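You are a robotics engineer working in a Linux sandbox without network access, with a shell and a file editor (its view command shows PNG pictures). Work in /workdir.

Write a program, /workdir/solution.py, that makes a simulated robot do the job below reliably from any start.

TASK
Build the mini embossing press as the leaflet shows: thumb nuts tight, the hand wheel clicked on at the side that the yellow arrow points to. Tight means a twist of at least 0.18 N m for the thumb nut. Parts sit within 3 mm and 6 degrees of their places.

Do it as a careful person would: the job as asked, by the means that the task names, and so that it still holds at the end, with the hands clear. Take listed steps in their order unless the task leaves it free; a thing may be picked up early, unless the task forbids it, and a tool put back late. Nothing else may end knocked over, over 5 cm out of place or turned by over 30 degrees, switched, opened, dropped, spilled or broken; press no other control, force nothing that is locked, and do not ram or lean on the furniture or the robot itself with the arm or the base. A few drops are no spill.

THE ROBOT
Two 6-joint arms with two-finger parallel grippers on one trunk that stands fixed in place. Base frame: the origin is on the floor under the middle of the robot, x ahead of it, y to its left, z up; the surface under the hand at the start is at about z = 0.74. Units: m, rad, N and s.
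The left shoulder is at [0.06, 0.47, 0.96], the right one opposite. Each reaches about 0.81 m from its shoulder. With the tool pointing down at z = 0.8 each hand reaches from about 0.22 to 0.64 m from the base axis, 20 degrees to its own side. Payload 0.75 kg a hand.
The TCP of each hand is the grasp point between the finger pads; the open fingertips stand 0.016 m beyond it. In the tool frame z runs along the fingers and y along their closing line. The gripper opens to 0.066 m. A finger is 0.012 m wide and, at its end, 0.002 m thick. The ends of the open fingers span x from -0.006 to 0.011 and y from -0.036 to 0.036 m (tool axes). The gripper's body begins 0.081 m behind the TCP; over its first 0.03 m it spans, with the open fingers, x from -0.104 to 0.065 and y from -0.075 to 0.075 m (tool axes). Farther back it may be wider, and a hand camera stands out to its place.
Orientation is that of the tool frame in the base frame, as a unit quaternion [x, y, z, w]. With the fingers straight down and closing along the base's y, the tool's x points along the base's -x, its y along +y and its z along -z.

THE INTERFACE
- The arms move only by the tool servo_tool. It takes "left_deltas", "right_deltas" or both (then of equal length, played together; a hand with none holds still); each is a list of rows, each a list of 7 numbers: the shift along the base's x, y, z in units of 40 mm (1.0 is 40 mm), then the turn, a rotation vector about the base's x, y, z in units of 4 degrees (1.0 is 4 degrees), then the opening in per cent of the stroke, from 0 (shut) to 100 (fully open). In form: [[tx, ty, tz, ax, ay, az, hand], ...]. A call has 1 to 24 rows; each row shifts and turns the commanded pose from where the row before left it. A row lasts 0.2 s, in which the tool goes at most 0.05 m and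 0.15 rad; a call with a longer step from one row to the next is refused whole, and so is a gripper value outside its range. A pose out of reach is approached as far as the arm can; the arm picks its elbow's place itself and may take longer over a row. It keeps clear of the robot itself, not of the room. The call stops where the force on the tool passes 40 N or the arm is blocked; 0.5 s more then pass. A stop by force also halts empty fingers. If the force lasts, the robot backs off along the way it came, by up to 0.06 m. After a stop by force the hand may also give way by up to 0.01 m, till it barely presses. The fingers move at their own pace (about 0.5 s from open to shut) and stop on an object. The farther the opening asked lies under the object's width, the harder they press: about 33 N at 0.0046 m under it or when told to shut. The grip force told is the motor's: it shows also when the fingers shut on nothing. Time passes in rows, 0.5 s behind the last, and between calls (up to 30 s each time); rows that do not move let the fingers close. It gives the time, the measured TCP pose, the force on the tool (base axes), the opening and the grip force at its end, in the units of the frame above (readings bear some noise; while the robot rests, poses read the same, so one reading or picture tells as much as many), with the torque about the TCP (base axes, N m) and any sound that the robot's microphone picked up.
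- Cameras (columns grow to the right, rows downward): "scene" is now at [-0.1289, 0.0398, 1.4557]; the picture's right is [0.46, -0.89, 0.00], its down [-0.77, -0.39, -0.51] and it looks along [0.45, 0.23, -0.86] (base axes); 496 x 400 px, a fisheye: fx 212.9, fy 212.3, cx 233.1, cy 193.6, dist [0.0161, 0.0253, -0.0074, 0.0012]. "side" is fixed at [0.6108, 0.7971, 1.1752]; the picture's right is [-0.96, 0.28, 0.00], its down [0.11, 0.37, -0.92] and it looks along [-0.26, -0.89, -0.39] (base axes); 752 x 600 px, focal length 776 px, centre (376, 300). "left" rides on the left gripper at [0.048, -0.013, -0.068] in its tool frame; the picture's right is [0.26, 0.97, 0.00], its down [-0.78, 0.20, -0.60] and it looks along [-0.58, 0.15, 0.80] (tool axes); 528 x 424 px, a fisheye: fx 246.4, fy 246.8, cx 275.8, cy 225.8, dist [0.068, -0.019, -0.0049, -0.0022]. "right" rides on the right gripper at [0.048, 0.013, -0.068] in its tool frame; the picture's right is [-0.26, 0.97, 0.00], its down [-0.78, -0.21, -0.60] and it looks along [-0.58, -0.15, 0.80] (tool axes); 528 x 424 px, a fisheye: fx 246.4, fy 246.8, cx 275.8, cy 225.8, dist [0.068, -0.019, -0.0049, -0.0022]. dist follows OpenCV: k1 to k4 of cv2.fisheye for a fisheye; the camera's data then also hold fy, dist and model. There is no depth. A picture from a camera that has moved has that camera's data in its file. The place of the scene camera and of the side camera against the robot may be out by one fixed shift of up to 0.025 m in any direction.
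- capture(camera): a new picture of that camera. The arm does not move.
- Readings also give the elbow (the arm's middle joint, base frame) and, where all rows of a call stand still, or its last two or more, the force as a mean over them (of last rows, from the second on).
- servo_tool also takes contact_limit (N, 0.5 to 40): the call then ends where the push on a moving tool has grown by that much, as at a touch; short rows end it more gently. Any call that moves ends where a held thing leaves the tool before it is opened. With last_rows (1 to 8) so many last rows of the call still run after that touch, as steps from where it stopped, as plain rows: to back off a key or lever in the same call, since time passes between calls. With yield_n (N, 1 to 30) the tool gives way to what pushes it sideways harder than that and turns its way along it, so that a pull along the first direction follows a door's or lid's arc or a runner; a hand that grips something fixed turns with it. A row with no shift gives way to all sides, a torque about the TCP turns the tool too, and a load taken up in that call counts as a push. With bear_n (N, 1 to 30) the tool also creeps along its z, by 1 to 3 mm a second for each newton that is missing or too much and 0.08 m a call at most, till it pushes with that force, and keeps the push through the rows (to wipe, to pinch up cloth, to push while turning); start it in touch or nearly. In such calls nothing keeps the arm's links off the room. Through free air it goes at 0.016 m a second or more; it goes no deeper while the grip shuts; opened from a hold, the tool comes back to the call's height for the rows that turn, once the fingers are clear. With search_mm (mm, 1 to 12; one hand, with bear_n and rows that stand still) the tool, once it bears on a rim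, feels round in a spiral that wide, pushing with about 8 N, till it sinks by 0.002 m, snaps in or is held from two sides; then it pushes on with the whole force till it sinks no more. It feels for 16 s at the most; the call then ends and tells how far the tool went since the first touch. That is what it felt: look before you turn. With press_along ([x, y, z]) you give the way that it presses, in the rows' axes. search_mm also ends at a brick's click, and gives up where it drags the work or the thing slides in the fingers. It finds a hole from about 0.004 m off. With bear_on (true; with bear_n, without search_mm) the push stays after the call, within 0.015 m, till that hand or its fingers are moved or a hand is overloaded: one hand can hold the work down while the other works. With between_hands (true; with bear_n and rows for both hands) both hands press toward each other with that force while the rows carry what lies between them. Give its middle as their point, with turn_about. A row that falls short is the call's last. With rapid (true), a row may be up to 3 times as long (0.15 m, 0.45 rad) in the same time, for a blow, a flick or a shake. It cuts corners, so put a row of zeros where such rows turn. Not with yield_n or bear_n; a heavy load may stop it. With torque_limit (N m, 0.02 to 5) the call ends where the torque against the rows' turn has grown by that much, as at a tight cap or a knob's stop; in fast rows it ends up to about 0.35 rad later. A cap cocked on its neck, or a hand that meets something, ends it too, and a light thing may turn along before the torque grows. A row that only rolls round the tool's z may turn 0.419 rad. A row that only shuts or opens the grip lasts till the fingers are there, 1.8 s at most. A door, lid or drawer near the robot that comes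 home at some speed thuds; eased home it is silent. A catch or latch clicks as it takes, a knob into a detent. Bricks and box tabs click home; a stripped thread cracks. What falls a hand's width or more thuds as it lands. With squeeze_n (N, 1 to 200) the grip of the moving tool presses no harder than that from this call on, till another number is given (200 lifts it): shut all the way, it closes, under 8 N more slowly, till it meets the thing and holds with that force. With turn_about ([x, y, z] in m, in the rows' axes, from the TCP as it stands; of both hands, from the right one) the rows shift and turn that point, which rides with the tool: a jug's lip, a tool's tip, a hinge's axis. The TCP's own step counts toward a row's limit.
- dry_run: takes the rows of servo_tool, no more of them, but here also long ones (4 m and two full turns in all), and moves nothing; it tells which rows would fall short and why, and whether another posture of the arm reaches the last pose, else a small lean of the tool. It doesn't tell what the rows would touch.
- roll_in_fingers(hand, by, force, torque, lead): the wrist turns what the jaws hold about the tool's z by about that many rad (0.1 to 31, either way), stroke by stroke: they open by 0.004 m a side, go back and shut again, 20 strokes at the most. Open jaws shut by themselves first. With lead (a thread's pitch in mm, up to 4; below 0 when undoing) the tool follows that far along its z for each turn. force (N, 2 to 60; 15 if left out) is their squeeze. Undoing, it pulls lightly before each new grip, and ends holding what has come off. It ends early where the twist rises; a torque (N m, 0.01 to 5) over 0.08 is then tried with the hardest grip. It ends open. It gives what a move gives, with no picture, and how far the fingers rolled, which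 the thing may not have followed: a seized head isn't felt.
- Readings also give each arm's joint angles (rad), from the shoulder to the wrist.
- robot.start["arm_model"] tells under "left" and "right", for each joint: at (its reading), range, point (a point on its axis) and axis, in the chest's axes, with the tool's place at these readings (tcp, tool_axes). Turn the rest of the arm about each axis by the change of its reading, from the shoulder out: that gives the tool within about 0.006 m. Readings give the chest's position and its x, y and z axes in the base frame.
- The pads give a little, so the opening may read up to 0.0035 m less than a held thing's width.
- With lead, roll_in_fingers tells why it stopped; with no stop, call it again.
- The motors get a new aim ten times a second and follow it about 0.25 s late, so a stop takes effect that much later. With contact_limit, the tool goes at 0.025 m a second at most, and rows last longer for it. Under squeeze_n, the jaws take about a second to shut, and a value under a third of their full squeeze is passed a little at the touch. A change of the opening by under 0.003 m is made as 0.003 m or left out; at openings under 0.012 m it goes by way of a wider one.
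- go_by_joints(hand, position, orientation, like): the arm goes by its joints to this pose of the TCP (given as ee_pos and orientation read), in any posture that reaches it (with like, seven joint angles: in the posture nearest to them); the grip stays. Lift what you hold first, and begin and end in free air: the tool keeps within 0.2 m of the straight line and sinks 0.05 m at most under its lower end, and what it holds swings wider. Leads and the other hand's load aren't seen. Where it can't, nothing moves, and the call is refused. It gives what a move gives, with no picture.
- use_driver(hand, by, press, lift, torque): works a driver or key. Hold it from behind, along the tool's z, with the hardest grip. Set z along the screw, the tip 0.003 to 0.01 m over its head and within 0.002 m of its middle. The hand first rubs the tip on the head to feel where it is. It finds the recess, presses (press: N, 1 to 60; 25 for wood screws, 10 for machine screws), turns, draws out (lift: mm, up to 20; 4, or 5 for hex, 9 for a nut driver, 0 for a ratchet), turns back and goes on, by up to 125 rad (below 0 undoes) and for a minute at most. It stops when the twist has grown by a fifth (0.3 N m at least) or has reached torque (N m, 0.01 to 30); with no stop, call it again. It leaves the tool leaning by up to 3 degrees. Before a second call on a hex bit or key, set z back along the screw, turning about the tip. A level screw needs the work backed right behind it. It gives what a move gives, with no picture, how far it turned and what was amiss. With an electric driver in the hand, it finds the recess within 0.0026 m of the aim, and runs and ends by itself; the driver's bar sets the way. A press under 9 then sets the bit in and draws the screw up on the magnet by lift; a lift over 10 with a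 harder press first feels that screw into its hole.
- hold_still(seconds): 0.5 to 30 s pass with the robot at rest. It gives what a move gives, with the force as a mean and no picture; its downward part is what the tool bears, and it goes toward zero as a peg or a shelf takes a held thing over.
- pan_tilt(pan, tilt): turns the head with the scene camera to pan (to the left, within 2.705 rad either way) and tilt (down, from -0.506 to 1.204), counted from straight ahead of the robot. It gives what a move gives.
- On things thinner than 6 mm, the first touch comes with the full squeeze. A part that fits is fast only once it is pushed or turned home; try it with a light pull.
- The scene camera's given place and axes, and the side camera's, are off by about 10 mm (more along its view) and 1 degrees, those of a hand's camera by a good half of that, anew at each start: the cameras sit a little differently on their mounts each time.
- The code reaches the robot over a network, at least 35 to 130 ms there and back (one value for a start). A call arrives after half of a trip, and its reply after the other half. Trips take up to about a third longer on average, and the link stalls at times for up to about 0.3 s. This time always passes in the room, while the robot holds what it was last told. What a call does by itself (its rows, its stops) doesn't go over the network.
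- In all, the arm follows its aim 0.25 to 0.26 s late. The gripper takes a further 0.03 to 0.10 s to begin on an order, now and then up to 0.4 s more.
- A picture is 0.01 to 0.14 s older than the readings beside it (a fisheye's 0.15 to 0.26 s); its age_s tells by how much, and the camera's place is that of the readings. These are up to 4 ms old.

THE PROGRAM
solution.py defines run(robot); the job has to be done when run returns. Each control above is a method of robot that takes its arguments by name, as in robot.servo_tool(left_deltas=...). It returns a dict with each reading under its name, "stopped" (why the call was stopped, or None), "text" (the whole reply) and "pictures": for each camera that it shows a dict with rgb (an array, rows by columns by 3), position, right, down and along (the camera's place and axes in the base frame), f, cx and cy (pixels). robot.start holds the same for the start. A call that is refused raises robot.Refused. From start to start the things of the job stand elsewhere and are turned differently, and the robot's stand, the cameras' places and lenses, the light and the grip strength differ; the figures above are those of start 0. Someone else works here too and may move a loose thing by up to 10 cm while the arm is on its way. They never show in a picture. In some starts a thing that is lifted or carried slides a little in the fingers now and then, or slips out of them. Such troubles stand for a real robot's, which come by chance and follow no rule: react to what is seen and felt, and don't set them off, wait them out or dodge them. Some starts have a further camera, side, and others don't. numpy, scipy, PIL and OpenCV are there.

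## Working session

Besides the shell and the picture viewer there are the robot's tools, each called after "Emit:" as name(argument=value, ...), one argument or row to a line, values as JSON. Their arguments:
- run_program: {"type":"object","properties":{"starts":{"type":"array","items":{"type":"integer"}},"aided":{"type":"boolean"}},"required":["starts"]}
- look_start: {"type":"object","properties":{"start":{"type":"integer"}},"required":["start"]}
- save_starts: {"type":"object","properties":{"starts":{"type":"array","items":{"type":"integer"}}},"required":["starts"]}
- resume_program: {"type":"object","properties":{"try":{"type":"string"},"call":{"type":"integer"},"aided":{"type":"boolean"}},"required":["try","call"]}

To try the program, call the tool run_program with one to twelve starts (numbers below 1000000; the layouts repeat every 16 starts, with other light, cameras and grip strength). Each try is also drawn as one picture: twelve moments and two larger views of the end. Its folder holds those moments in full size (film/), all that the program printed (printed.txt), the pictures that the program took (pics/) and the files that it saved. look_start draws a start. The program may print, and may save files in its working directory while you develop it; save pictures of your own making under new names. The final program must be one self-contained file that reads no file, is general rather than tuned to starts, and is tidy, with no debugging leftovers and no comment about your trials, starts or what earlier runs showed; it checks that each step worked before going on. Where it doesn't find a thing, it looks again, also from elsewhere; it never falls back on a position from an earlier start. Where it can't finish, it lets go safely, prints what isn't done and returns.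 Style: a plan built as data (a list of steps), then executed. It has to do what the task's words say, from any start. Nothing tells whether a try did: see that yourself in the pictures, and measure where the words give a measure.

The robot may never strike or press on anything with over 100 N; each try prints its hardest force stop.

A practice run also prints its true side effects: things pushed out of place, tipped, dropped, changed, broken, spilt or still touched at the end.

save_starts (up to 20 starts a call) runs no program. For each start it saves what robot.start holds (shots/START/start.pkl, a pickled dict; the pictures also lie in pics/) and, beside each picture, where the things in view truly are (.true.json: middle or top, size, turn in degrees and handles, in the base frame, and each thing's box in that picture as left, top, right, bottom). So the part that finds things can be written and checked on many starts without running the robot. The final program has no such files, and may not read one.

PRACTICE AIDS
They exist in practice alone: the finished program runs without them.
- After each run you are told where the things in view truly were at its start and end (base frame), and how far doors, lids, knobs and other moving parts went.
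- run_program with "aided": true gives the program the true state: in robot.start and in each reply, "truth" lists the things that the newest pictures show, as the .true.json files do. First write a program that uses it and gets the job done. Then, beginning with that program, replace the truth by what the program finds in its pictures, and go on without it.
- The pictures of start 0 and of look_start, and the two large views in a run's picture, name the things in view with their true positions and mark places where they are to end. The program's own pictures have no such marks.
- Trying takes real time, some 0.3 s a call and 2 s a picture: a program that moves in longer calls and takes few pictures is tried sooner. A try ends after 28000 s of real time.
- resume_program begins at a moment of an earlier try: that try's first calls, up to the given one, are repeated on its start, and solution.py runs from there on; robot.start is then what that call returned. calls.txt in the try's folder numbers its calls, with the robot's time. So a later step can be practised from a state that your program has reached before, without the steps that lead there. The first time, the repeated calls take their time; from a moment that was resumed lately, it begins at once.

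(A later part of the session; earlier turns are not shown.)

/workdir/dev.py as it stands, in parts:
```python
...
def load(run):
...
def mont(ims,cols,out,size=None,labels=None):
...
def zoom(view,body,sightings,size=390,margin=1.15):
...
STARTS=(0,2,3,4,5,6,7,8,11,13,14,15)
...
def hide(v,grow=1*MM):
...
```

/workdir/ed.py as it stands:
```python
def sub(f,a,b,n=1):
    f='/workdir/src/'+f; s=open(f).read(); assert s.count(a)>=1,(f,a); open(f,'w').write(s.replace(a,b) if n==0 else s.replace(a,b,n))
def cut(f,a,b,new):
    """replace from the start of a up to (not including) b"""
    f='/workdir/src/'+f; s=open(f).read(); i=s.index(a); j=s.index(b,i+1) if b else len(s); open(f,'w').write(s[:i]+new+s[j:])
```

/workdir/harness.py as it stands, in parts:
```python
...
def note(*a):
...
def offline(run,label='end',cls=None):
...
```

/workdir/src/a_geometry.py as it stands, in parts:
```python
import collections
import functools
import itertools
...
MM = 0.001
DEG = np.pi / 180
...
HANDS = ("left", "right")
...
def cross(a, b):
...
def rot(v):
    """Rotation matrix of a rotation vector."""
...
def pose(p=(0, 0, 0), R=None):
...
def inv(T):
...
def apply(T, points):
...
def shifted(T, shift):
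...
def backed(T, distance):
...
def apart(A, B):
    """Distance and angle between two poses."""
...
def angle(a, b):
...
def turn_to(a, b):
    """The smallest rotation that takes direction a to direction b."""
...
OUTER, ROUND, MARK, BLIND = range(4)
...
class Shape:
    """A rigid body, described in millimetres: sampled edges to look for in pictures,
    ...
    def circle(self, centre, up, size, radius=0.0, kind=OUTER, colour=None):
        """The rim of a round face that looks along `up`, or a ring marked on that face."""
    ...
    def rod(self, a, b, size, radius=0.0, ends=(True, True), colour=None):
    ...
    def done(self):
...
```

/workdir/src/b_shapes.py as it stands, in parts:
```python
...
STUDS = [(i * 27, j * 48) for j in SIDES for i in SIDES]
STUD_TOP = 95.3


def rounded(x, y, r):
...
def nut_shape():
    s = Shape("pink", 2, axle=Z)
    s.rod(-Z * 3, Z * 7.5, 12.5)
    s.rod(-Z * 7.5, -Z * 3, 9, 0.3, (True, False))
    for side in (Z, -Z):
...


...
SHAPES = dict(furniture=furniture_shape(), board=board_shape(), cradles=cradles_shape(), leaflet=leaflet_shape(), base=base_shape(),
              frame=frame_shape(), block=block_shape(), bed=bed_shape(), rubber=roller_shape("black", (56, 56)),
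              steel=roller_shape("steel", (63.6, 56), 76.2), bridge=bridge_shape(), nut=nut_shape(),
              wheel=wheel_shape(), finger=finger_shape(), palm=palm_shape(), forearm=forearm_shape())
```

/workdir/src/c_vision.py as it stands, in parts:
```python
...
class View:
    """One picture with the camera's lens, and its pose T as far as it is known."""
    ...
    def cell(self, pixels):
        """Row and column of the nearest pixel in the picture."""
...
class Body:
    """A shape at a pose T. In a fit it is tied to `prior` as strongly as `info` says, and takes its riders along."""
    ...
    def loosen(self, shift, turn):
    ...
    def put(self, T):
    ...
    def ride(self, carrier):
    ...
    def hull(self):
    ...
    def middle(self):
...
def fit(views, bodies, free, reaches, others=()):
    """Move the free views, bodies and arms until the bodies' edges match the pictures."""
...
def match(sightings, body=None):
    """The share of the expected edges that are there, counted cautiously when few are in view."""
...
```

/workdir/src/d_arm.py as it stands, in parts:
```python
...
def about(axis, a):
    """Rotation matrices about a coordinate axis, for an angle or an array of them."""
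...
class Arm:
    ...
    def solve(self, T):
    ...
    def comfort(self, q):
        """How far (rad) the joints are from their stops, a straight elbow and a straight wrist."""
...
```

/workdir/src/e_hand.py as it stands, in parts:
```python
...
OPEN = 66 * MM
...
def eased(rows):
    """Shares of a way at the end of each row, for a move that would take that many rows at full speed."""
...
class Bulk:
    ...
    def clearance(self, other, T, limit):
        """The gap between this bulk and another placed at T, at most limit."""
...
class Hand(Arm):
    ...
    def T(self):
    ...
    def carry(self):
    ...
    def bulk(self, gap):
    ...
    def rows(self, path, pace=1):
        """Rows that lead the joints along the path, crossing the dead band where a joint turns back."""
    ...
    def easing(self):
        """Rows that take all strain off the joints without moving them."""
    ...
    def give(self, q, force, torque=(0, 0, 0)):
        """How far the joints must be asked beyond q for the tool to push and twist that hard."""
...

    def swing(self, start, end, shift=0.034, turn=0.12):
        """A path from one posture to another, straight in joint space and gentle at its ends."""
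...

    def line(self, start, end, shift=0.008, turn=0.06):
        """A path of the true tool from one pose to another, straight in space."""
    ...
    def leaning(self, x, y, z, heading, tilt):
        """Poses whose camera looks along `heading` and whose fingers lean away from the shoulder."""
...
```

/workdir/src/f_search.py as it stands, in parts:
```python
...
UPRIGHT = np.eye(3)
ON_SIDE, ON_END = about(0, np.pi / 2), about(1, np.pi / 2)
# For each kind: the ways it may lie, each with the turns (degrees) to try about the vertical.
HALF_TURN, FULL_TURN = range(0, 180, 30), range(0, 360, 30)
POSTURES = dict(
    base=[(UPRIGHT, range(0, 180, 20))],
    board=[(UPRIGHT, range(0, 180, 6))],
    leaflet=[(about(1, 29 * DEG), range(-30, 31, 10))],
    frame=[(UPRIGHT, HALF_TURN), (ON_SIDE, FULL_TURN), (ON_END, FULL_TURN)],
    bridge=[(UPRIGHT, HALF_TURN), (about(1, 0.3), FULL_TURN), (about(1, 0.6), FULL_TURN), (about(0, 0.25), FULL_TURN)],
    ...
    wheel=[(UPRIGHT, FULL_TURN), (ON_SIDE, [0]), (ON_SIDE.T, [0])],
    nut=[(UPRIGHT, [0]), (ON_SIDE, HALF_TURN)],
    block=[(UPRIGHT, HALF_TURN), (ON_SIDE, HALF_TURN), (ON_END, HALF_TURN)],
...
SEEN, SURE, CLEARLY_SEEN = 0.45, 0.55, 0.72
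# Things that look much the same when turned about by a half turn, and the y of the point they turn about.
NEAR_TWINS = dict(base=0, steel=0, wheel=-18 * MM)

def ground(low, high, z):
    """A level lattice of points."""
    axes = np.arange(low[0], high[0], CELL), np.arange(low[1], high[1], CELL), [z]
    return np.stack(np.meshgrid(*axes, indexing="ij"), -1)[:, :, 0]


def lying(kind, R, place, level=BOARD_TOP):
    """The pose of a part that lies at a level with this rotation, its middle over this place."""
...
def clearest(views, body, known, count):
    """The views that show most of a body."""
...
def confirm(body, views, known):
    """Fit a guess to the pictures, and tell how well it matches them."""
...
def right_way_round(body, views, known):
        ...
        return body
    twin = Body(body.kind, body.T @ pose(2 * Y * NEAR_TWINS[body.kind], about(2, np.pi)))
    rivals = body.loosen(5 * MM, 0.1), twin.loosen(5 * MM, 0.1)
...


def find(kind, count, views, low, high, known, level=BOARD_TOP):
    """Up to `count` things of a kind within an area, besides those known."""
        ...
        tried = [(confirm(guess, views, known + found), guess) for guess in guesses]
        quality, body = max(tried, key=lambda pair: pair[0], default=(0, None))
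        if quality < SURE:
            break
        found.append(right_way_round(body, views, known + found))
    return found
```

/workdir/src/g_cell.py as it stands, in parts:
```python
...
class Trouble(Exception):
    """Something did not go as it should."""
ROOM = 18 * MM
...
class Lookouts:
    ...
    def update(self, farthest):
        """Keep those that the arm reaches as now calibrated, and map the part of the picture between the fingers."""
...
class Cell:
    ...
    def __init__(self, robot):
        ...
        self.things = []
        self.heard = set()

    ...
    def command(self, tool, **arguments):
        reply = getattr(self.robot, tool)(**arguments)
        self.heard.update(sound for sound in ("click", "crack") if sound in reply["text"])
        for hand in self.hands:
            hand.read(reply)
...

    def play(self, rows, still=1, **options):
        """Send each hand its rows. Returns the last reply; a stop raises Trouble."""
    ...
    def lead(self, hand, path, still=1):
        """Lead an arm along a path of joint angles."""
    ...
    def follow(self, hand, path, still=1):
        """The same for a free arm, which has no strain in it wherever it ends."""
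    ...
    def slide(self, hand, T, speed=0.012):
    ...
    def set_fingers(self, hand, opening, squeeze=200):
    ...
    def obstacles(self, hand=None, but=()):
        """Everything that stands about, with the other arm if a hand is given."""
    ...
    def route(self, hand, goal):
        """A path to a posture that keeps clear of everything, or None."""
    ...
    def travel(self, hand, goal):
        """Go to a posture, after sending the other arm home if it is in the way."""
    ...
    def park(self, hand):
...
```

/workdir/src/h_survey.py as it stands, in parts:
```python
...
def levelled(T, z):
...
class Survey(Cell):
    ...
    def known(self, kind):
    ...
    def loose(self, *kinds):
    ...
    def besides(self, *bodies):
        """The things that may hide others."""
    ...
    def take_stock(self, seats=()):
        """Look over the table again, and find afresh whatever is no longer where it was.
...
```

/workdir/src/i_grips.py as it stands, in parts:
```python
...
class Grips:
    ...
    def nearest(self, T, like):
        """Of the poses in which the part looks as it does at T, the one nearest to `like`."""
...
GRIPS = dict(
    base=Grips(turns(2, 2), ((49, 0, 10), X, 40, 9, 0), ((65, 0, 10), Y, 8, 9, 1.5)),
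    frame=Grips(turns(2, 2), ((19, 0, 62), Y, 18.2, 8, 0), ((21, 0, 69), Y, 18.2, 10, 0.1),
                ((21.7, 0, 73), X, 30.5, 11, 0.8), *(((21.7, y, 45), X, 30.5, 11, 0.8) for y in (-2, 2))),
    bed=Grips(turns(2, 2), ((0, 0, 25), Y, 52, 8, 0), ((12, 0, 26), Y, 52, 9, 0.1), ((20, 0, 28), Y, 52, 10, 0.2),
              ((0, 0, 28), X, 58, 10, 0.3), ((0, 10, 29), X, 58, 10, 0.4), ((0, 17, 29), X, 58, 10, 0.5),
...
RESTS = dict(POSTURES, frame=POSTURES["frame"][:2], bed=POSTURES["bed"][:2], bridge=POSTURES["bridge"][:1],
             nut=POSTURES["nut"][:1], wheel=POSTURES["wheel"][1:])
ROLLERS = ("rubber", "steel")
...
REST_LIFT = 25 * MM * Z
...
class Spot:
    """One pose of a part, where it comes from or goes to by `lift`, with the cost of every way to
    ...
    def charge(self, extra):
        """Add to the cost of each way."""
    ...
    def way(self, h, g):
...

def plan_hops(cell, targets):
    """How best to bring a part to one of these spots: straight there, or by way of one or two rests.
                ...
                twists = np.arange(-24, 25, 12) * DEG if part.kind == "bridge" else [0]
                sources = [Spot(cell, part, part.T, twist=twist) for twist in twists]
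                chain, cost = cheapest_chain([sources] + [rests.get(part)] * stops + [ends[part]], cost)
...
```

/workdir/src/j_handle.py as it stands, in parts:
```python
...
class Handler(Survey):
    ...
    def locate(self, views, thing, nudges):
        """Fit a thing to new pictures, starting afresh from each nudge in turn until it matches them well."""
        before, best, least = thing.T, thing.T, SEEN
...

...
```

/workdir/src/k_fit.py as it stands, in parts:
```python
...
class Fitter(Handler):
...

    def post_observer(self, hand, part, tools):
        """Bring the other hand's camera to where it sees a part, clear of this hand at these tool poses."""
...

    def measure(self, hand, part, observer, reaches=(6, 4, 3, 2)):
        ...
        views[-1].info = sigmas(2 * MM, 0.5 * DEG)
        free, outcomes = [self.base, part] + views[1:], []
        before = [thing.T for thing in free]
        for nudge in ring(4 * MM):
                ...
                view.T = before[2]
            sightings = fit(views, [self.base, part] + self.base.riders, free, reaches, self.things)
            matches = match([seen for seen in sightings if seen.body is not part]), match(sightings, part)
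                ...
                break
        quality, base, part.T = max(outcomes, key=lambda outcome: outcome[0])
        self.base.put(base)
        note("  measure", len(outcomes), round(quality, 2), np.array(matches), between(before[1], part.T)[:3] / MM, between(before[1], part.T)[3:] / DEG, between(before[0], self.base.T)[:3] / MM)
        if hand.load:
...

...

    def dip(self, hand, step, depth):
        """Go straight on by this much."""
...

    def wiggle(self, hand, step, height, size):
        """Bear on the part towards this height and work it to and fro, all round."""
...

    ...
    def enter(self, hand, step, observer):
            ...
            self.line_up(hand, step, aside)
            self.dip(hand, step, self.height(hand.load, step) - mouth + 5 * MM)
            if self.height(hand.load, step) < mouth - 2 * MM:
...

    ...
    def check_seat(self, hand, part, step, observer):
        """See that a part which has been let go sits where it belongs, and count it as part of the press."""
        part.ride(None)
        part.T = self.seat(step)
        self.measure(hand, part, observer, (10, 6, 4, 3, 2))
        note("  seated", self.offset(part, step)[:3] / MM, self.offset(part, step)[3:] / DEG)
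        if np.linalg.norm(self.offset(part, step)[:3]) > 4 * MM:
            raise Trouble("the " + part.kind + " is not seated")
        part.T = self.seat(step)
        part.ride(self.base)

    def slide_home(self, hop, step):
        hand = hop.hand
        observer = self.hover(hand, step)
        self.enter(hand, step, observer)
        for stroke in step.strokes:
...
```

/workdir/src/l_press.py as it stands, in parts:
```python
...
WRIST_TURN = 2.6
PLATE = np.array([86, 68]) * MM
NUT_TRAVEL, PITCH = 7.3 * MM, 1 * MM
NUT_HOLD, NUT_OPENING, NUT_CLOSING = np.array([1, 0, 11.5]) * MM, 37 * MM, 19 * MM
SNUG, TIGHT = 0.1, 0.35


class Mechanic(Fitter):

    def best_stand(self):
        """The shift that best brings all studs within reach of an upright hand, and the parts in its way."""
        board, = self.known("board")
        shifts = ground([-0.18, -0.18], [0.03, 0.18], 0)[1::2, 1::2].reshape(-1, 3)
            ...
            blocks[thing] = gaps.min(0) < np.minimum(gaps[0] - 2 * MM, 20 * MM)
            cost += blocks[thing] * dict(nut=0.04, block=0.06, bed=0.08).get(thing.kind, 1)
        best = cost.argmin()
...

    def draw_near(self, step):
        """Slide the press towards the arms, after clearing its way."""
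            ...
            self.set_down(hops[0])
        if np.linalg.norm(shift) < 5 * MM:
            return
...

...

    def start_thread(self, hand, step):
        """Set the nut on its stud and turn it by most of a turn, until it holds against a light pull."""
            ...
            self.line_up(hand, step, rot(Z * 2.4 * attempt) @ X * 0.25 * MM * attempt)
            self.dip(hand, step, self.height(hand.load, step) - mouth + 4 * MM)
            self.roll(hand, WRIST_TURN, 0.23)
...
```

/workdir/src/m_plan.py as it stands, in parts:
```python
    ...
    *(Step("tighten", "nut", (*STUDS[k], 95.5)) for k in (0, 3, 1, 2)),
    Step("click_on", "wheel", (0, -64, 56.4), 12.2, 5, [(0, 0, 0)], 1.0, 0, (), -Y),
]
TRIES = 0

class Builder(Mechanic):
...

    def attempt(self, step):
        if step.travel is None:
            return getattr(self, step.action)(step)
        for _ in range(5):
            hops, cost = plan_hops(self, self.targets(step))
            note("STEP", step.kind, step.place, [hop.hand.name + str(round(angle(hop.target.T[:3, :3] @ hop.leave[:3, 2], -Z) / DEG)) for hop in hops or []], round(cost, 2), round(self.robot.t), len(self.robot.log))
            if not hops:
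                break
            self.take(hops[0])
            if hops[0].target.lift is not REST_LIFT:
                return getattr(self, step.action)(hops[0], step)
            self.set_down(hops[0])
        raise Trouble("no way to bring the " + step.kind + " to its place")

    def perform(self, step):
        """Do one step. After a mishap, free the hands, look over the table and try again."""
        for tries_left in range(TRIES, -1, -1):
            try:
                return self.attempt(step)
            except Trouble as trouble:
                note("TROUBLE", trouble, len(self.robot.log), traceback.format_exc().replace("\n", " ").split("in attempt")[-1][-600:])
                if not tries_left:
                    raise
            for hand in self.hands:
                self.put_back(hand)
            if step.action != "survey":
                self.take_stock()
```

View /workdir/runs/020_start11/film.png

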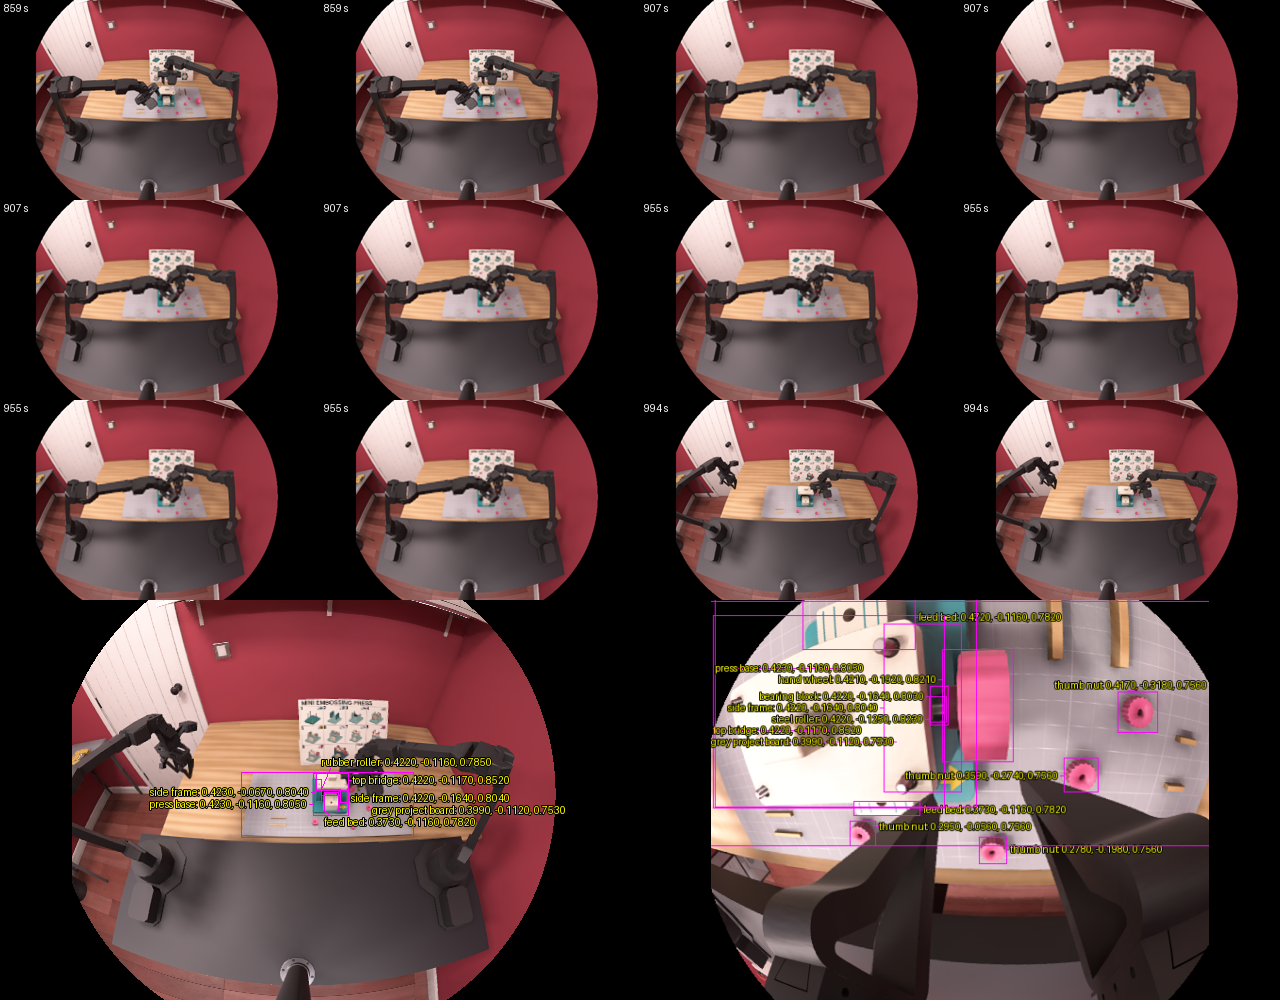

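```bash
cd /workdir && python - <<'E'
import pickle,glob,json
st,log=pickle.load(open('runs/020_start11/log.pkl','rb'))
r=log[465][2]; print({k:v for k,v in r.items() if not k.startswith(('left','right','chest','head','text','pict'))})
from dev import *
for s in STARTS:
    E,B=pickle.load(open(f'cal/{s}.pkl','rb')); T=[T for k,T in B if k=='base'][0]; W=[T for k,T in B if k=='wheel']
    print(s,T[:2,3],round(np.degrees(np.arctan2(T[1,0],T[0,0]))),W[0][:2,3] if W else '')
E
```

```text
{'stopped': None, 't': 955.0, 'heard': 'snap'}
0 [0.48 0.03] 0 [ 0.42 -0.23]
2 [ 0.53 -0.07] 0 [ 0.47 -0.33]
3 [ 0.49 -0.07] 0 [ 0.42 -0.33]
4 [0.48 0.03] 0 [ 0.42 -0.23]
5 [0.53 0.08] 0 [ 0.47 -0.18]
6 [0.48 0.03] 0 [ 0.42 -0.23]
7 [0.48 0.03] 0 [ 0.42 -0.23]
8 [ 0.44 -0.07] 0 [ 0.38 -0.33]
11 [ 0.44 -0.12] 0 [ 0.37 -0.38]
13 [ 0.48 -0.07] 0 [ 0.42 -0.33]
14 [0.48 0.08] 0 [ 0.42 -0.18]
15 [ 0.48 -0.12] 0 [ 0.42 -0.38]
```

```bash
cd /workdir && python - <<'E'
from ed import *
sub('g_cell.py','''        self.heard.update(sound for sound in ("click", "crack") if sound in reply["text"])
''','''        self.heard += reply.get("heard") or ""
''')
sub('g_cell.py','self.heard = set()','self.heard = ""')
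# measure: the part may be a rider
sub('k_fit.py','''fit(views, [self.base, part] + self.base.riders, free,''','''fit(views, press + [part], free,''')
sub('k_fit.py','''        free, outcomes = [self.base, part] + views[1:], []
''','''        press = [self.base] + [rider for rider in self.base.riders if rider is not part]
        free, outcomes = [self.base, part] + views[1:], []
''')
sub('k_fit.py','''        quality, base, part.T = max(outcomes, key=lambda outcome: outcome[0])
        self.base.put(base)
''','''        quality, *poses = max(outcomes, key=lambda outcome: outcome[0])
        for thing, T in zip(free, poses):
            thing.put(T)
''')
sub('k_fit.py','''        part.ride(None)
        part.T = self.seat(step)
        self.measure''','''        part.T = self.seat(step)
        self.measure''')
cut('k_fit.py','    def dip(self','    def wiggle(','''    def dip(self, hand, step, height):
        """Go straight on towards this height, with a light push."""
        out = self.outward(step)
        path = hand.line(hand.tool(hand.want), shifted(hand.tool(hand.want), out * (height - self.height(hand.load, step))), 2.5 * MM)
        self.lead(hand, path + hand.ramp(path[-1], path[-1] + hand.give(path[-1], -2 * out)), 2)
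        note("   dip", self.offset(hand.load, step)[:3] / MM, self.offset(hand.load, step)[3:] / DEG)

''')
sub('k_fit.py','self.dip(hand, step, self.height(hand.load, step) - mouth + 5 * MM)','self.dip(hand, step, mouth - 3.5 * MM)')
sub('l_press.py','self.dip(hand, step, self.height(hand.load, step) - mouth + 4 * MM)','self.dip(hand, step, mouth - 2.5 * MM)')
sub('e_hand.py','''    def swing(self''','''    def ramp(self, start, end):
        """A short, slow path from one posture to another."""
        return [start + (end - start) * share for share in eased(np.abs(end - start).max() / 0.02)]

    def swing(self''')
sub('k_fit.py','''    def post_observer(''','''    def on_guides(self, step):
        """The part that is on its way into a step's seat already, if there is one, taken the right way round."""
        for part in self.loose(step.kind):
            T = GRIPS[part.kind].nearest(part.T, self.seat(step))
            shift, turn = np.split(self.offset(Body(part.kind, T), step), 2)
            if np.linalg.norm(cross(shift, step.out)) < 4 * MM and -4 * MM < shift @ step.out < (step.travel + 2) * MM \\
                    and np.linalg.norm(turn) < 0.3:
                part.T = T
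                return part
        return None

    def post_observer(''')
sub('i_grips.py','''                sources = [Spot(cell, part, part.T, twist=twist) for twist in twists]''','''                sources = [Spot(cell, part, part.T, lift_for(cell, part), twist) for twist in twists]''')
sub('i_grips.py','''def plan_hops(''','''def lift_for(cell, part):
    """How a part comes free: from within the press it must rise above the studs."""
    points = apply(inv(cell.base.T), part.hull())
    if (np.abs(points.mean(0)[:2]) < PLATE).all():
        return Z * max(STUD_TOP * MM - points[:, 2].min(), REST_LIFT[2])
    return REST_LIFT


def plan_hops(''')
sub('l_press.py','PLATE = np.array([86, 68]) * MM\n','')
sub('b_shapes.py','STUD_TOP = 95.3\n','STUD_TOP = 95.3\nPLATE = np.array([86, 68]) * MM\n')
cut('l_press.py','    def best_stand(self','        board, =','''    def best_stand(self, fixed):
        """The shift that best brings all studs within reach of an upright hand, and the parts in its way."""
''')
sub('l_press.py','''dict(nut=0.04, block=0.06, bed=0.08).get(thing.kind, 1)''','''(9 if thing in fixed else dict(nut=0.04, block=0.06, bed=0.08).get(thing.kind, 1))''')
cut('l_press.py','    def draw_near(self','        if np.linalg.norm(shift) < 5','''    def clear_way(self):
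        """Move aside what keeps the press from its best stand. Returns the shift to that stand."""
        fixed = self.known("cradles")
        for _ in range(8):
            shift, blockers = self.best_stand(fixed)
            note("DRAW", shift, [b.kind for b in blockers], round(self.robot.t), len(self.robot.log))
            if not blockers:
                return shift
            ghosts = [Body("base", shifted(self.base.T, shift * share)) for share in (0.5, 1)]
            hops, _ = plan_hops(self, resting_spots(self, blockers[0], ghosts))
            if hops:
                self.take(hops[0])
                self.set_down(hops[0])
            else:
                fixed.append(blockers[0])
        return 0 * Z

    def draw_near(self, step):
        """Slide the press towards the arms."""
        shift = self.clear_way()
''')
cut('l_press.py','    def start_thread(self',None,'''    def start_thread(self, hand, nut, step):
        """Set the nut on its stud and turn it by most of a turn, until it holds against a light pull."""
        for attempt in range(8):
            self.line_up(hand, step, rot(Z * 2.4 * attempt) @ X * 0.25 * MM * attempt)
            self.dip(hand, step, (step.travel - 2.5) * MM)
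            hand.load = None
            self.roll(hand, WRIST_TURN, 0.23)
            low = hand.T
            self.lean(hand, shifted(low, 5 * MM * Z), 2 * MM)
            note("  pulled", (hand.T - low)[:3, 3] / MM)
            if hand.T[2, 3] < low[2, 3] + 2.3 * MM:
                return self.leave_nut(hand, nut, step, 2 * WRIST_TURN)
            self.roll(hand, -WRIST_TURN)
            hand.load = nut
            self.measure(hand, nut, None)
        raise Trouble("the nut does not take the thread")

    def screw_on(self, hop, step):
        hand = hop.hand
        wrist = hand.solve(self.tool_for(hand, step, 0))[5]
        turn = pose(R=about(2, -WRIST_TURN - hand.sense * wrist))
        hand.grasp, hand.meant = hand.grasp @ turn, hand.meant @ turn
        hand.carry()
        self.hover(hand, step, watched=False)
        self.start_thread(hand, hop.source.part, step)
        self.run_down(hand, hop.source.part, step)

    def upright(self, spot):
        return spot.charge(np.where(spot.tools[..., 2, 2] < -0.999, 0, np.inf))

    def reach_nut(self, nut):
        """Bring an open hand over a nut that is on its stud, and return that hand."""
        T = levelled(nut.T, nut.T[2, 3])
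        spot = self.upright(Spot(self, nut, T))
        hops, _ = cheapest_chain([[spot], [spot]], 12.0)
        if not hops:
            raise Trouble("no way to reach the nut")
        hand = hops[0].hand
        self.park(self.other(hand))
        hand.opening = NUT_OPENING
        above = hand.solve(backed(T @ hops[0].take, 25 * MM))
        self.travel(hand, np.r_[above[:5], -hand.sense * WRIST_TURN])
        return hand

    def new_hold(self, hand, nut, squeeze):
        """Turn the open fingers back, centre them on a nut by a picture, close them and bear down a little."""
        if hand.sense * hand.q[5] > 0.3 - WRIST_TURN:
            self.roll(hand, -WRIST_TURN)
        self.measure(hand, nut, None, (12, 8, 5, 3, 2))
        upright = turn_to(hand.T[:3, 2], -Z) @ hand.T[:3, :3]
        self.bring(hand, pose(nut.T[:3, 3] - upright @ NUT_HOLD, upright), tolerance=ROUGH * [1, 1, 1.3, 1, 1, 3])
        self.set_fingers(hand, NUT_CLOSING, squeeze)
        self.lean(hand, shifted(hand.tool(hand.want), -3 * MM * Z), 3 * MM, 0)

    def leave_nut(self, hand, nut, step, turned):
        """Open the fingers round a nut that has been turned down its stud by this angle."""
        self.play({hand: hand.easing()}, 0)
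        nut.T = self.seat(step, np.clip(self.height(nut, step) - PITCH * turned / (2 * np.pi), 0, NUT_TRAVEL))
        self.set_fingers(hand, NUT_OPENING)
        hand.want = hand.q

    def run_down(self, hand, nut, step):
        """Spin a nut down until it is snug, with a grip too light to harm the thread."""
        for _ in range(16):
            self.new_hold(hand, nut, 14)
            with contextlib.suppress(Trouble):
                self.roll(hand, WRIST_TURN, 0.4 if self.height(nut, step) > 1.8 * MM else 0.23, torque_limit=SNUG)
            wrist = hand.sense * hand.q[5]
            snug = wrist < WRIST_TURN - 0.1 or hand.twist[2] > 2 * SNUG
            note("  stroke", self.offset(nut, step)[:3] / MM, (inv(hand.T) @ nut.T)[:3, 3] / MM, hand.twist, round(hand.gap / MM, 1), round(hand.q[5], 2))
            self.leave_nut(hand, nut, step, wrist + WRIST_TURN)
            if snug and self.height(nut, step) < 3 * MM:
                break
        self.slide(hand, backed(hand.T, 25 * MM))
        self.check_seat(hand, nut, step, None)

    def tighten(self, step):
        """Turn a nut on, little by little, until the wrist feels the twist."""
        nut = min(self.base.riders, key=lambda part: apart(part.T, self.seat(step))[0])
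        hand = self.reach_nut(nut)
        for _ in range(4):
            self.new_hold(hand, nut, 200)
            while hand.twist[2] < TIGHT and hand.sense * hand.want[5] < WRIST_TURN:
                self.roll(hand, hand.sense * hand.want[5] + (0.02 if hand.twist[2] > SNUG else 0.04))
                note("  turn", round(hand.q[5], 3), round(hand.want[5] - hand.q[5], 3), hand.twist, round(hand.gap / MM, 1), (inv(hand.T) @ nut.T)[:3, 3] / MM)
            tight = hand.twist[2] >= TIGHT
            self.leave_nut(hand, nut, step, 0)
            if tight:
                return self.slide(hand, backed(hand.T, 25 * MM))
        raise Trouble("the nut does not get tight")

    def brace(self, hand):
        """Bring a hand's shut fingers just over a nut opposite the wheel. Returns the posture of touch, if any."""
        tops = apply(self.base.T, np.array([(x, y, NUT_TOP) for x, y in STUDS if y > 0]) * MM)
        tilts = np.array([10, 20, 30, 40]) * DEG
        tools = hand.leaning(*tops.T[..., None, None], np.arange(0, 360, 30)[:, None] * DEG, tilts) @ pose(-FINGERTIP)
        merit = np.minimum(hand.comfort(hand.solve(tools)), 0.4) - 0.3 * np.abs(tilts - 25 * DEG)
        world, hand.opening = self.obstacles(hand), 0
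        for k in np.argsort(-merit, None)[:np.count_nonzero(merit > 0.05)]:
            tool = tools.reshape(-1, 4, 4)[k]
            above = shifted(tool, 25 * MM * Z)
            path = world.clearance(hand.bulk(0), above, ROOM) >= ROOM and self.route(hand, hand.solve(above))
            if path:
                self.follow(hand, path, 2)
                self.bring(hand, shifted(tool, 5 * MM * Z), tolerance=2 * ROUGH)
                return hand.solve(tool)
        return None

    def strain(self, *pushes):
        """Have each hand, taken to stand in the posture given with it, push with the force given with it."""
        self.play({hand: hand.rows(hand.ramp(hand.want, q + hand.give(q, force)))
                   for hand, q, force in pushes if q is not None})

    def click_on(self, hop, step):
        """Push the wheel home while the other hand holds the press down and against it, and try it with a pull."""
        hand, wheel, other, out = hop.hand, hop.source.part, self.other(hop.hand), self.outward(step)
        self.enter(hand, step, self.hover(hand, step))
        home, stand = hand.solve(self.tool_for(hand, step, 0)), self.brace(other)
        note("  brace", stand)
        self.heard, hand.load = "", None
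        self.strain((hand, hand.want, 0 * Z), (other, stand, -HOLD_DOWN * Z))
        for force in np.arange(0, 26, 1.5):
            self.strain((hand, home, -out * force), (other, stand, 0.6 * out * force - HOLD_DOWN * Z))
            wheel.T = hand.T @ hand.grasp
            note("  pushed", force, self.offset(wheel, step)[:3] / MM, self.offset(wheel, step)[3:] / DEG, self.robot.log[-1][2][hand.name + "_wrist_force"], self.robot.log[-1][2][other.name + "_wrist_force"], other.T[:3, 3] / MM)
            if self.heard or self.height(wheel, step) < -8 * MM:
                break
        pushed = hand.T[:3, 3]
        self.strain((hand, hand.q, 3.5 * out), (other, stand, -HOLD_DOWN * Z))
        fast = (hand.T[:3, 3] - pushed) @ out < 7 * MM
        note("  pulled", (hand.T[:3, 3] - pushed) / MM)
        self.play({hand: hand.easing(), other: other.easing()}, 2)
        self.slide(other, shifted(other.T, 30 * MM * Z))
        if not fast:
            hand.load = wheel
            raise Trouble("the wheel does not click on")
        self.let_go(hand, hop.leave_opening)
        self.check_seat(hand, wheel, step, None)
''')
sub('l_press.py','SNUG, TIGHT = 0.1, 0.35\n','''SNUG, TIGHT = 0.1, 0.35
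NUT_TOP = 103
FINGERTIP = np.array([4, 0, 16]) * MM
HOLD_DOWN = 14
''')
sub('a_geometry.py','import functools','import contextlib\nimport functools')
sub('m_plan.py','(0, -64, 56.4), 12.2, 5','(0, -63, 56.4), 13.2, 6')
cut('m_plan.py','    def attempt(self',None,'''    def attempt(self, step):
        if step.travel is None:
            return getattr(self, step.action)(step)
        part = self.on_guides(step)
        if part and step.action == "screw_on":
            return self.run_down(self.reach_nut(part), part, step)
        if part and self.height(part, step) < 3 * MM:
            return self.mount(part, step)
        for _ in range(5):
            hops, cost = plan_hops(self, self.targets(step))
            note("STEP", step.kind, step.place, [hop.hand.name + str(round(angle(hop.target.T[:3, :3] @ hop.leave[:3, 2], -Z) / DEG)) for hop in hops or []], round(cost, 2), round(self.robot.t), len(self.robot.log))
            if not hops:
                break
            self.take(hops[0])
            if hops[0].target.lift is not REST_LIFT:
                return getattr(self, step.action)(hops[0], step)
            self.set_down(hops[0])
        raise Trouble("no way to bring the " + step.kind + " to its place")

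    def free_hands(self):
        for hand in self.hands:
            with contextlib.suppress(Exception):
                self.put_back(hand)

    def perform(self, step):
        """Do one step. After a mishap, free the hands, look over the table and try again."""
        for tries in range(TRIES):
            try:
                if tries and step.action != "survey":
                    self.take_stock([(step.kind, self.seat_in_press(step))] if step.travel else [])
                return self.attempt(step)
            except Exception as trouble:
                note("TROUBLE", trouble, len(self.robot.log), traceback.format_exc().replace("\\n", " ").split("in attempt")[-1][-600:])
                last = trouble
                self.free_hands()
        raise last

    def withdraw(self, step):
        """Take both hands well clear of the press."""
        for hand in self.hands:
            hand.opening = OPEN
            self.park(hand)
''')
sub('m_plan.py','''1.0, 0, (), -Y),
]''','''1.0, 0, (), -Y),
    Step("withdraw", "hands"),
]''')
sub('m_plan.py','TRIES = 0','TRIES = 3')
sub('m_plan.py','self.seat_in_press(step)','pose(np.array(step.place) * MM)')
sub('k_fit.py','''            raise Trouble("the " + part.kind + " is not seated")
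        part.T = self.seat(step)
        part.ride(self.base)
''','''            raise Trouble("the " + part.kind + " is not seated")
        self.mount(part, step)

    def mount(self, part, step):
        """From now on, count a part as belonging to the press."""
        part.T = self.seat(step)
        part.ride(self.base)
''')
sub('k_fit.py',''' sits where it belongs, and count it as part of the press."""''',''' sits where it belongs."""''')
E
grep -n "def put_back" -A22 src/j_handle.py | head -5
cat > t51.py <<'E'
from dev import *
# replay the survey views of a run and look at the nuts
for run in sys.argv[1:]:
    c=offline(run,1); V=[]
    for i,(k,a,r) in enumerate(c.log[:c.n]):
        if k=='capture' and a['camera'] in HANDS:
            h=c.hands[HANDS.index(a['camera'])]; v=View(r['pictures'][a['camera']],h); v.gap=OPEN; hide(v); V.append(v)
    print(run,len(V),[(np.round(n.T[:3,3],3).tolist(),int(angle(n.T[:3,2],Z)/DEG)) for n in c.known('nut')])
    c.things=[t for t in c.things if t.kind!='nut']
    N=find('nut',4,V,c.low,c.high,c.besides())
    print('   ',[(np.round(n.T[:3,3],3).tolist(),int(angle(n.T[:3,2],Z)/DEG),round(confirm(n,V,c.besides()),2)) for n in N])
E
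OMP_NUM_THREADS=1 python t51.py 016_start0 016_start6 016_start11 016_start15 015_start8 015_start13
```

```text
113:    def put_back(self, hand):
114-        """Free a hand after a mishap: what it still holds goes back to where it was taken from."""
115-        hand.forget_aim()
116-        if hand.load and hand.gap > 5 * MM:
117-            part, hop = hand.load, hand.hop
016_start0 20 [([0.447, -0.148, 0.757], 1), ([0.439, -0.095, 0.757], 2), ([0.31, -0.012, 0.757], 1), ([0.297, 0.071, 0.759], 109)]
    [([0.439, -0.094, 0.761], 51, np.float64(0.79)), ([0.447, -0.15, 0.76], 52, np.float64(0.79)), ([0.308, -0.01, 0.76], 99, np.float64(0.73)), ([0.297, 0.07, 0.757], 1, np.float64(0.95))]
016_start6 19 [([0.46, -0.083, 0.757], 2), ([0.314, 0.011, 0.759], 78), ([0.406, -0.133, 0.758], 114), ([0.297, 0.121, 0.757], 1)]
    [([0.46, -0.083, 0.756], 2, np.float64(0.92)), ([0.312, 0.01, 0.758], 61, np.float64(0.8)), ([0.296, 0.122, 0.758], 56, np.float64(0.76)), ([0.407, -0.133, 0.756], 2, np.float64(0.94))]
016_start11 25 [([0.424, -0.324, 0.758], 1), ([0.366, -0.281, 0.757], 2), ([0.283, -0.206, 0.757], 4), ([0.298, -0.064, 0.757], 3)]
    [([0.423, -0.323, 0.759], 62, np.float64(0.76)), ([0.283, -0.207, 0.759], 51, np.float64(0.76)), ([0.364, -0.281, 0.756], 51, np.float64(0.74)), ([0.298, -0.062, 0.757], 51, np.float64(0.77))]
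016_start15 24 [([0.315, -0.103, 0.758], 118), ([0.452, -0.331, 0.757], 2), ([0.448, -0.265, 0.757], 0), ([0.272, -0.155, 0.753], 90)]
    [([0.313, -0.102, 0.76], 117, np.float64(0.72)), ([0.447, -0.264, 0.759], 57, np.float64(0.74)), ([0.452, -0.331, 0.757], 2, np.float64(0.95)), ([0.268, -0.155, 0.754], 89, np.float64(0.73))]Traceback (most recent call last):
  File "/workdir/t51.py", line 4, in <module>
    c=offline(run,1); V=[]
  File "<string>", line 36, in offline
IndexError: list index out of range
```

```bash
cd /workdir && python - <<'E'
from ed import *
sub('f_search.py','''        quality, body = max(tried, key=lambda pair: pair[0], default=(0, None))
        if quality < SURE:
''','''        quality, body = max(tried, key=lambda pair: pair[0], default=(0, None))
        if body and kind == "nut":
            rivals = [Body(kind, lying(kind, R, body.middle(), level), body.info) for R in (UPRIGHT, UPSIDE_DOWN)]
            quality, body = max([(quality - 0.05, body)] + [(confirm(rival, views, known + found), rival) for rival in rivals],
                                key=lambda pair: pair[0])
        if quality < SURE:
''')
sub('f_search.py','ON_SIDE, ON_END = about(0, np.pi / 2), about(1, np.pi / 2)','ON_SIDE, ON_END, UPSIDE_DOWN = about(0, np.pi / 2), about(1, np.pi / 2), about(0, np.pi)')
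sub('f_search.py','nut=[(UPRIGHT, [0]), (ON_SIDE, HALF_TURN)]','nut=[(UPRIGHT, [0]), (ON_SIDE, FULL_TURN)]')
sub('i_grips.py','''             nut=POSTURES["nut"][:1], wheel''','''             wheel''')
E
OMP_NUM_THREADS=1 python t51.py 016_start0 016_start6 016_start11 016_start15 | sed 's/np.float64//g'
```

```text
016_start0 20 [([0.447, -0.148, 0.757], 1), ([0.439, -0.095, 0.757], 2), ([0.31, -0.012, 0.757], 1), ([0.297, 0.071, 0.759], 109)]
    [([0.447, -0.148, 0.756], 5, (0.95)), ([0.439, -0.095, 0.757], 3, (0.95)), ([0.31, -0.012, 0.757], 1, (0.95)), ([0.297, 0.07, 0.757], 2, (0.95))]
016_start6 19 [([0.46, -0.083, 0.757], 2), ([0.314, 0.011, 0.759], 78), ([0.406, -0.133, 0.758], 114), ([0.297, 0.121, 0.757], 1)]
    [([0.407, -0.133, 0.756], 2, (0.94)), ([0.314, 0.01, 0.757], 4, (0.93)), ([0.298, 0.121, 0.757], 1, (0.93)), ([0.46, -0.083, 0.756], 2, (0.94))]
016_start11 25 [([0.424, -0.324, 0.758], 1), ([0.366, -0.281, 0.757], 2), ([0.283, -0.206, 0.757], 4), ([0.298, -0.064, 0.757], 3)]
    [([0.284, -0.206, 0.757], 2, (0.94)), ([0.298, -0.063, 0.757], 1, (0.94)), ([0.424, -0.324, 0.757], 1, (0.96)), ([0.366, -0.281, 0.756], 6, (0.95))]
016_start15 24 [([0.315, -0.103, 0.758], 118), ([0.452, -0.331, 0.757], 2), ([0.448, -0.265, 0.757], 0), ([0.272, -0.155, 0.753], 90)]
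    [([0.315, -0.103, 0.757], 1, (0.94)), ([0.272, -0.155, 0.754], 89, (0.84)), ([0.448, -0.266, 0.757], 0, (0.94)), ([0.452, -0.331, 0.757], 2, (0.95))]
```

```bash
cd /workdir && ls shots | tr '\n' ' '; python - <<'E'
import json,glob
for s in range(16):
    seen={}
    for f in glob.glob(f'shots/{s}/**/*.true.json',recursive=True):
        d=json.load(open(f)); d=d if isinstance(d,list) else d.get('things',d)
        for t in d:
            m=t.get('middle') or t.get('top'); seen[(t['name'],tuple(m))]=t
    print(s,[(k[1],t['size']) for k,t in seen.items() if 'nut' in k[0] and abs(k[1][2]-0.756)>0.0012],[(k[0][:5],k[1]) for k,t in seen.items() if ('block' in k[0] and abs(k[1][2]-0.761)>0.0012) or ('bed' in k[0] and abs(k[1][2]-0.766)>0.0012)])
E
```

```text
0 1 10 11 12 13 14 15 2 3 4 5 6 7 8 9 Traceback (most recent call last):
  File "<stdin>", line 7, in <module>
TypeError: 'NoneType' object is not iterable
```

```bash
cd /workdir && python - <<'E'
import json,glob
for s in range(16):
    seen={}
    for f in glob.glob(f'shots/{s}/**/*.true.json',recursive=True):
        d=json.load(open(f)); d=d if isinstance(d,list) else d.get('things')
        for t in d or []:
            m=t.get('middle') or t.get('top'); seen[(t['name'],tuple(m))]=t
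    print(s,len(seen),[(k[1],t['size']) for k,t in seen.items() if 'nut' in k[0] and abs(k[1][2]-0.756)>0.0012],[(k[0][:5],k[1]) for k,t in seen.items() if ('block' in k[0] and abs(k[1][2]-0.761)>0.0012) or ('bed' in k[0] and abs(k[1][2]-0.766)>0.0012)])
E
cat > t52.py <<'E'
from dev import *
c=offline('016_start15',1); V=[]
for i,(k,a,r) in enumerate(c.log[:c.n]):
    if k=='capture' and a['camera'] in HANDS:
        h=c.hands[HANDS.index(a['camera'])]; v=View(r['pictures'][a['camera']],h); v.gap=OPEN; hide(v); V.append(v)
n=min(c.known('nut'),key=lambda n:n.T[0,3]); W=clearest(V,n,c.besides(n),5); n.loosen(3*MM,.1)
S=fit(W,[n],[n],(4,3,2),c.besides(n)); mont([zoom(v,n,S,250,2.0) for v in W],5,'v/a.png')
E
OMP_NUM_THREADS=1 python t52.py
```

```text
Traceback (most recent call last):
  File "<stdin>", line 7, in <module>
TypeError: 'NoneType' object is not iterable
```

View /workdir/v/a.png

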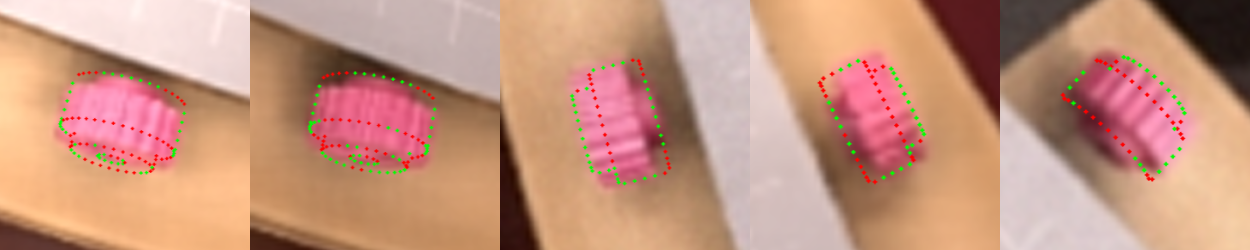

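```bash
cd /workdir && python - <<'E'
import json,glob
for s in range(16):
    seen={}
    for f in glob.glob(f'shots/{s}/**/*.true.json',recursive=True):
        d=json.load(open(f)); d=d if isinstance(d,list) else d.get('things')
        for t in d or []:
            m=t.get('middle') or t.get('top')
            if m: seen[(t['name'],tuple(m))]=t
    print(s,len(seen),[(k[1],t['size']) for k,t in seen.items() if 'nut' in k[0] and abs(k[1][2]-0.756)>0.0012],[(k[0][:5],k[1]) for k,t in seen.items() if ('block' in k[0] and abs(k[1][2]-0.761)>0.0012) or ('bed' in k[0] and abs(k[1][2]-0.766)>0.0012)])
E
cat > t52.py <<'E'
from dev import *
c=offline('016_start15',1); V=[]
for i,(k,a,r) in enumerate(c.log[:c.n]):
    if k=='capture' and a['camera'] in HANDS:
        h=c.hands[HANDS.index(a['camera'])]; v=View(r['pictures'][a['camera']],h); v.gap=OPEN; hide(v); V.append(v)
n0=min(c.known('nut'),key=lambda n:n.T[0,3]); W=clearest(V,n0,c.besides(n0),6)
for flip in (0,1):
  for zb,rb in ((-3,9),(-3,7),(-3,6),(-2.5,7),(-3.5,7),(-3,8)):
    s = Shape("pink", 2, axle=Z); s.rod(Z*zb, Z * 7.5, 12.5); s.rod(-Z * 7.5, Z*zb, rb, 0.3, (True, False))
    for side in (Z, -Z): s.circle(side * 7.5, side, 2.95, kind=MARK)
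    SHAPES['nut']=s.done(); n=Body('nut',n0.T@pose(R=about(0,np.pi*flip))).loosen(3*MM,.1)
    S=fit(W,[n],[n],(5,4,3,2),c.besides(n0)); print(flip,zb,rb,round(match(S),3),n.T[:3,3]*1000)
    if flip and (zb,rb)==(-3,7): mont([zoom(v,n,S,250,2.0) for v in W],6,'v/a.png')
E
OMP_NUM_THREADS=1 python t52.py
```

```text
0 0 [] []
1 0 [] []
2 0 [] []
3 0 [] []
4 0 [] []
5 0 [] []
6 0 [] []
7 0 [] []
8 0 [] []
9 0 [] []
10 0 [] []
11 0 [] []
12 0 [] []
13 0 [] []
14 0 [] []
15 0 [] []
0 -3 9 0.552 [ 269.74 -155.42  752.33]
0 -3 7 0.75 [ 268.89 -155.06  753.  ]
0 -3 6 0.762 [ 268.58 -155.05  753.03]
0 -2.5 7 0.54 [ 269.92 -155.33  752.96]
0 -3.5 7 0.777 [ 268.8  -155.11  752.8 ]
0 -3 8 0.611 [ 269.77 -155.18  752.68]
1 -3 9 0.856 [ 272.03 -154.94  753.08]
1 -3 7 0.913 [ 272.16 -154.93  753.27]
1 -3 6 0.892 [ 272.43 -154.89  753.4 ]
1 -2.5 7 0.894 [ 272.1  -154.93  753.29]
1 -3.5 7 0.916 [ 272.12 -155.    753.06]
1 -3 8 0.893 [ 272.06 -154.98  753.08]
```

View /workdir/v/a.png

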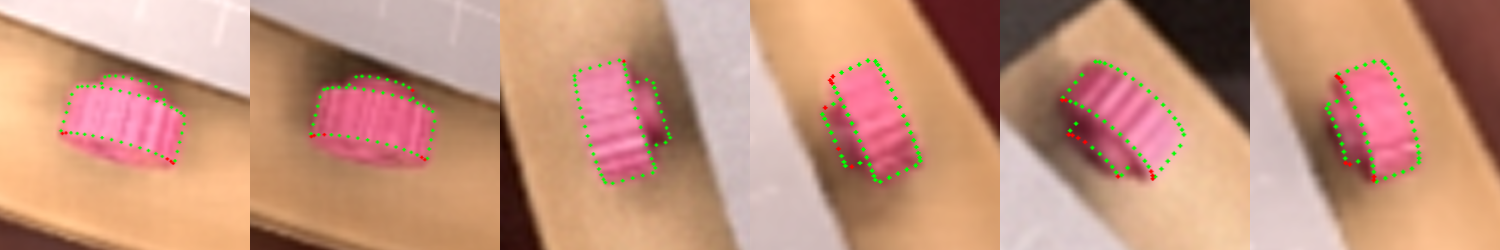

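```bash
cd /workdir && python - <<'E'
from ed import *
sub('b_shapes.py','''    s.rod(-Z * 3, Z * 7.5, 12.5)
    s.rod(-Z * 7.5, -Z * 3, 9, 0.3, (True, False))''','''    s.rod(-Z * 3.2, Z * 7.5, 12.5)
    s.rod(-Z * 7.5, -Z * 3.2, 7, 0.3, (True, False))''')
cut('f_search.py','# Things that look much','\n\n\ndef ground','''# Things that look much the same when turned about, and how they are then turned.
NEAR_TWINS = dict(base=pose(R=about(2, np.pi)), steel=pose(R=about(2, np.pi)),
                  wheel=pose(-36 * MM * Y, about(2, np.pi)), nut=pose(4.3 * MM * Z, UPSIDE_DOWN))''')
sub('f_search.py','body.T @ pose(2 * Y * NEAR_TWINS[body.kind], about(2, np.pi)))','body.T @ NEAR_TWINS[body.kind])')
sub('f_search.py','''            rivals = [Body(kind, lying(kind, R, body.middle(), level), body.info) for R in (UPRIGHT, UPSIDE_DOWN)]
            quality, body = max([(quality - 0.05, body)] + [(confirm(rival, views, known + found), rival) for rival in rivals],
                                key=lambda pair: pair[0])
''','''            standing = Body(kind, lying(kind, UPRIGHT, body.middle(), level), body.info)
            quality, body = max((quality, body), (confirm(standing, views, known + found), standing),
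                                key=lambda pair: pair[0])
''')
E
OMP_NUM_THREADS=1 python t51.py 016_start0 016_start6 016_start11 016_start15 | sed 's/np.float64//g' | grep -v ^016; find shots/15 | head -8; head -c 600 $(find shots/15 -name '*.true.json' | head -1)
```

```text
    [([0.447, -0.148, 0.757], 3, (0.96)), ([0.439, -0.095, 0.757], 1, (0.95)), ([0.31, -0.012, 0.757], 1, (0.94)), ([0.297, 0.07, 0.757], 1, (0.94))]
    [([0.406, -0.133, 0.757], 1, (0.94)), ([0.46, -0.083, 0.756], 2, (0.9)), ([0.298, 0.121, 0.757], 1, (0.93)), ([0.314, 0.011, 0.757], 2, (0.93))]
    [([0.284, -0.206, 0.757], 4, (0.94)), ([0.298, -0.063, 0.757], 1, (0.94)), ([0.366, -0.281, 0.757], 3, (0.94)), ([0.424, -0.324, 0.757], 1, (0.95))]
    [([0.315, -0.103, 0.757], 2, (0.93)), ([0.448, -0.265, 0.757], 0, (0.94)), ([0.272, -0.155, 0.753], 90, (0.9)), ([0.452, -0.331, 0.757], 2, (0.95))]
shots/15
shots/15/start.pkl
shots/15/pics
shots/15/pics/000_scene.png
shots/15/pics/000_left.json
shots/15/pics/000_left.png
shots/15/pics/000_side.true.json
shots/15/pics/000_scene.json
{"time_s": 0.0, "things": [{"name": "side frame", "centre": [0.535, 0.005, 0.788], "size": [0.018, 0.074, 0.078], "yaw": -90.0, "tilt": 0, "foot_top_z": [0.749, 0.827], "box": [241, 344, 306, 402]}, {"name": "bearing block", "centre": [0.416, 0.175, 0.761], "size": [0.024, 0.021, 0.025], "yaw": 20.0, "tilt": 0, "foot_top_z": [0.749, 0.774], "box": [346, 475, 374, 506]}, {"name": "feed bed", "centre": [0.514, 0.125, 0.766], "size": [0.052, 0.058, 0.035], "yaw": 28.0, "tilt": 0, "foot_top_z": [0.749, 0.784], "box": [245, 418, 307, 487]}, {"name": "side frame", "centre": [0.535, 0.063, 0.788], "s
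```

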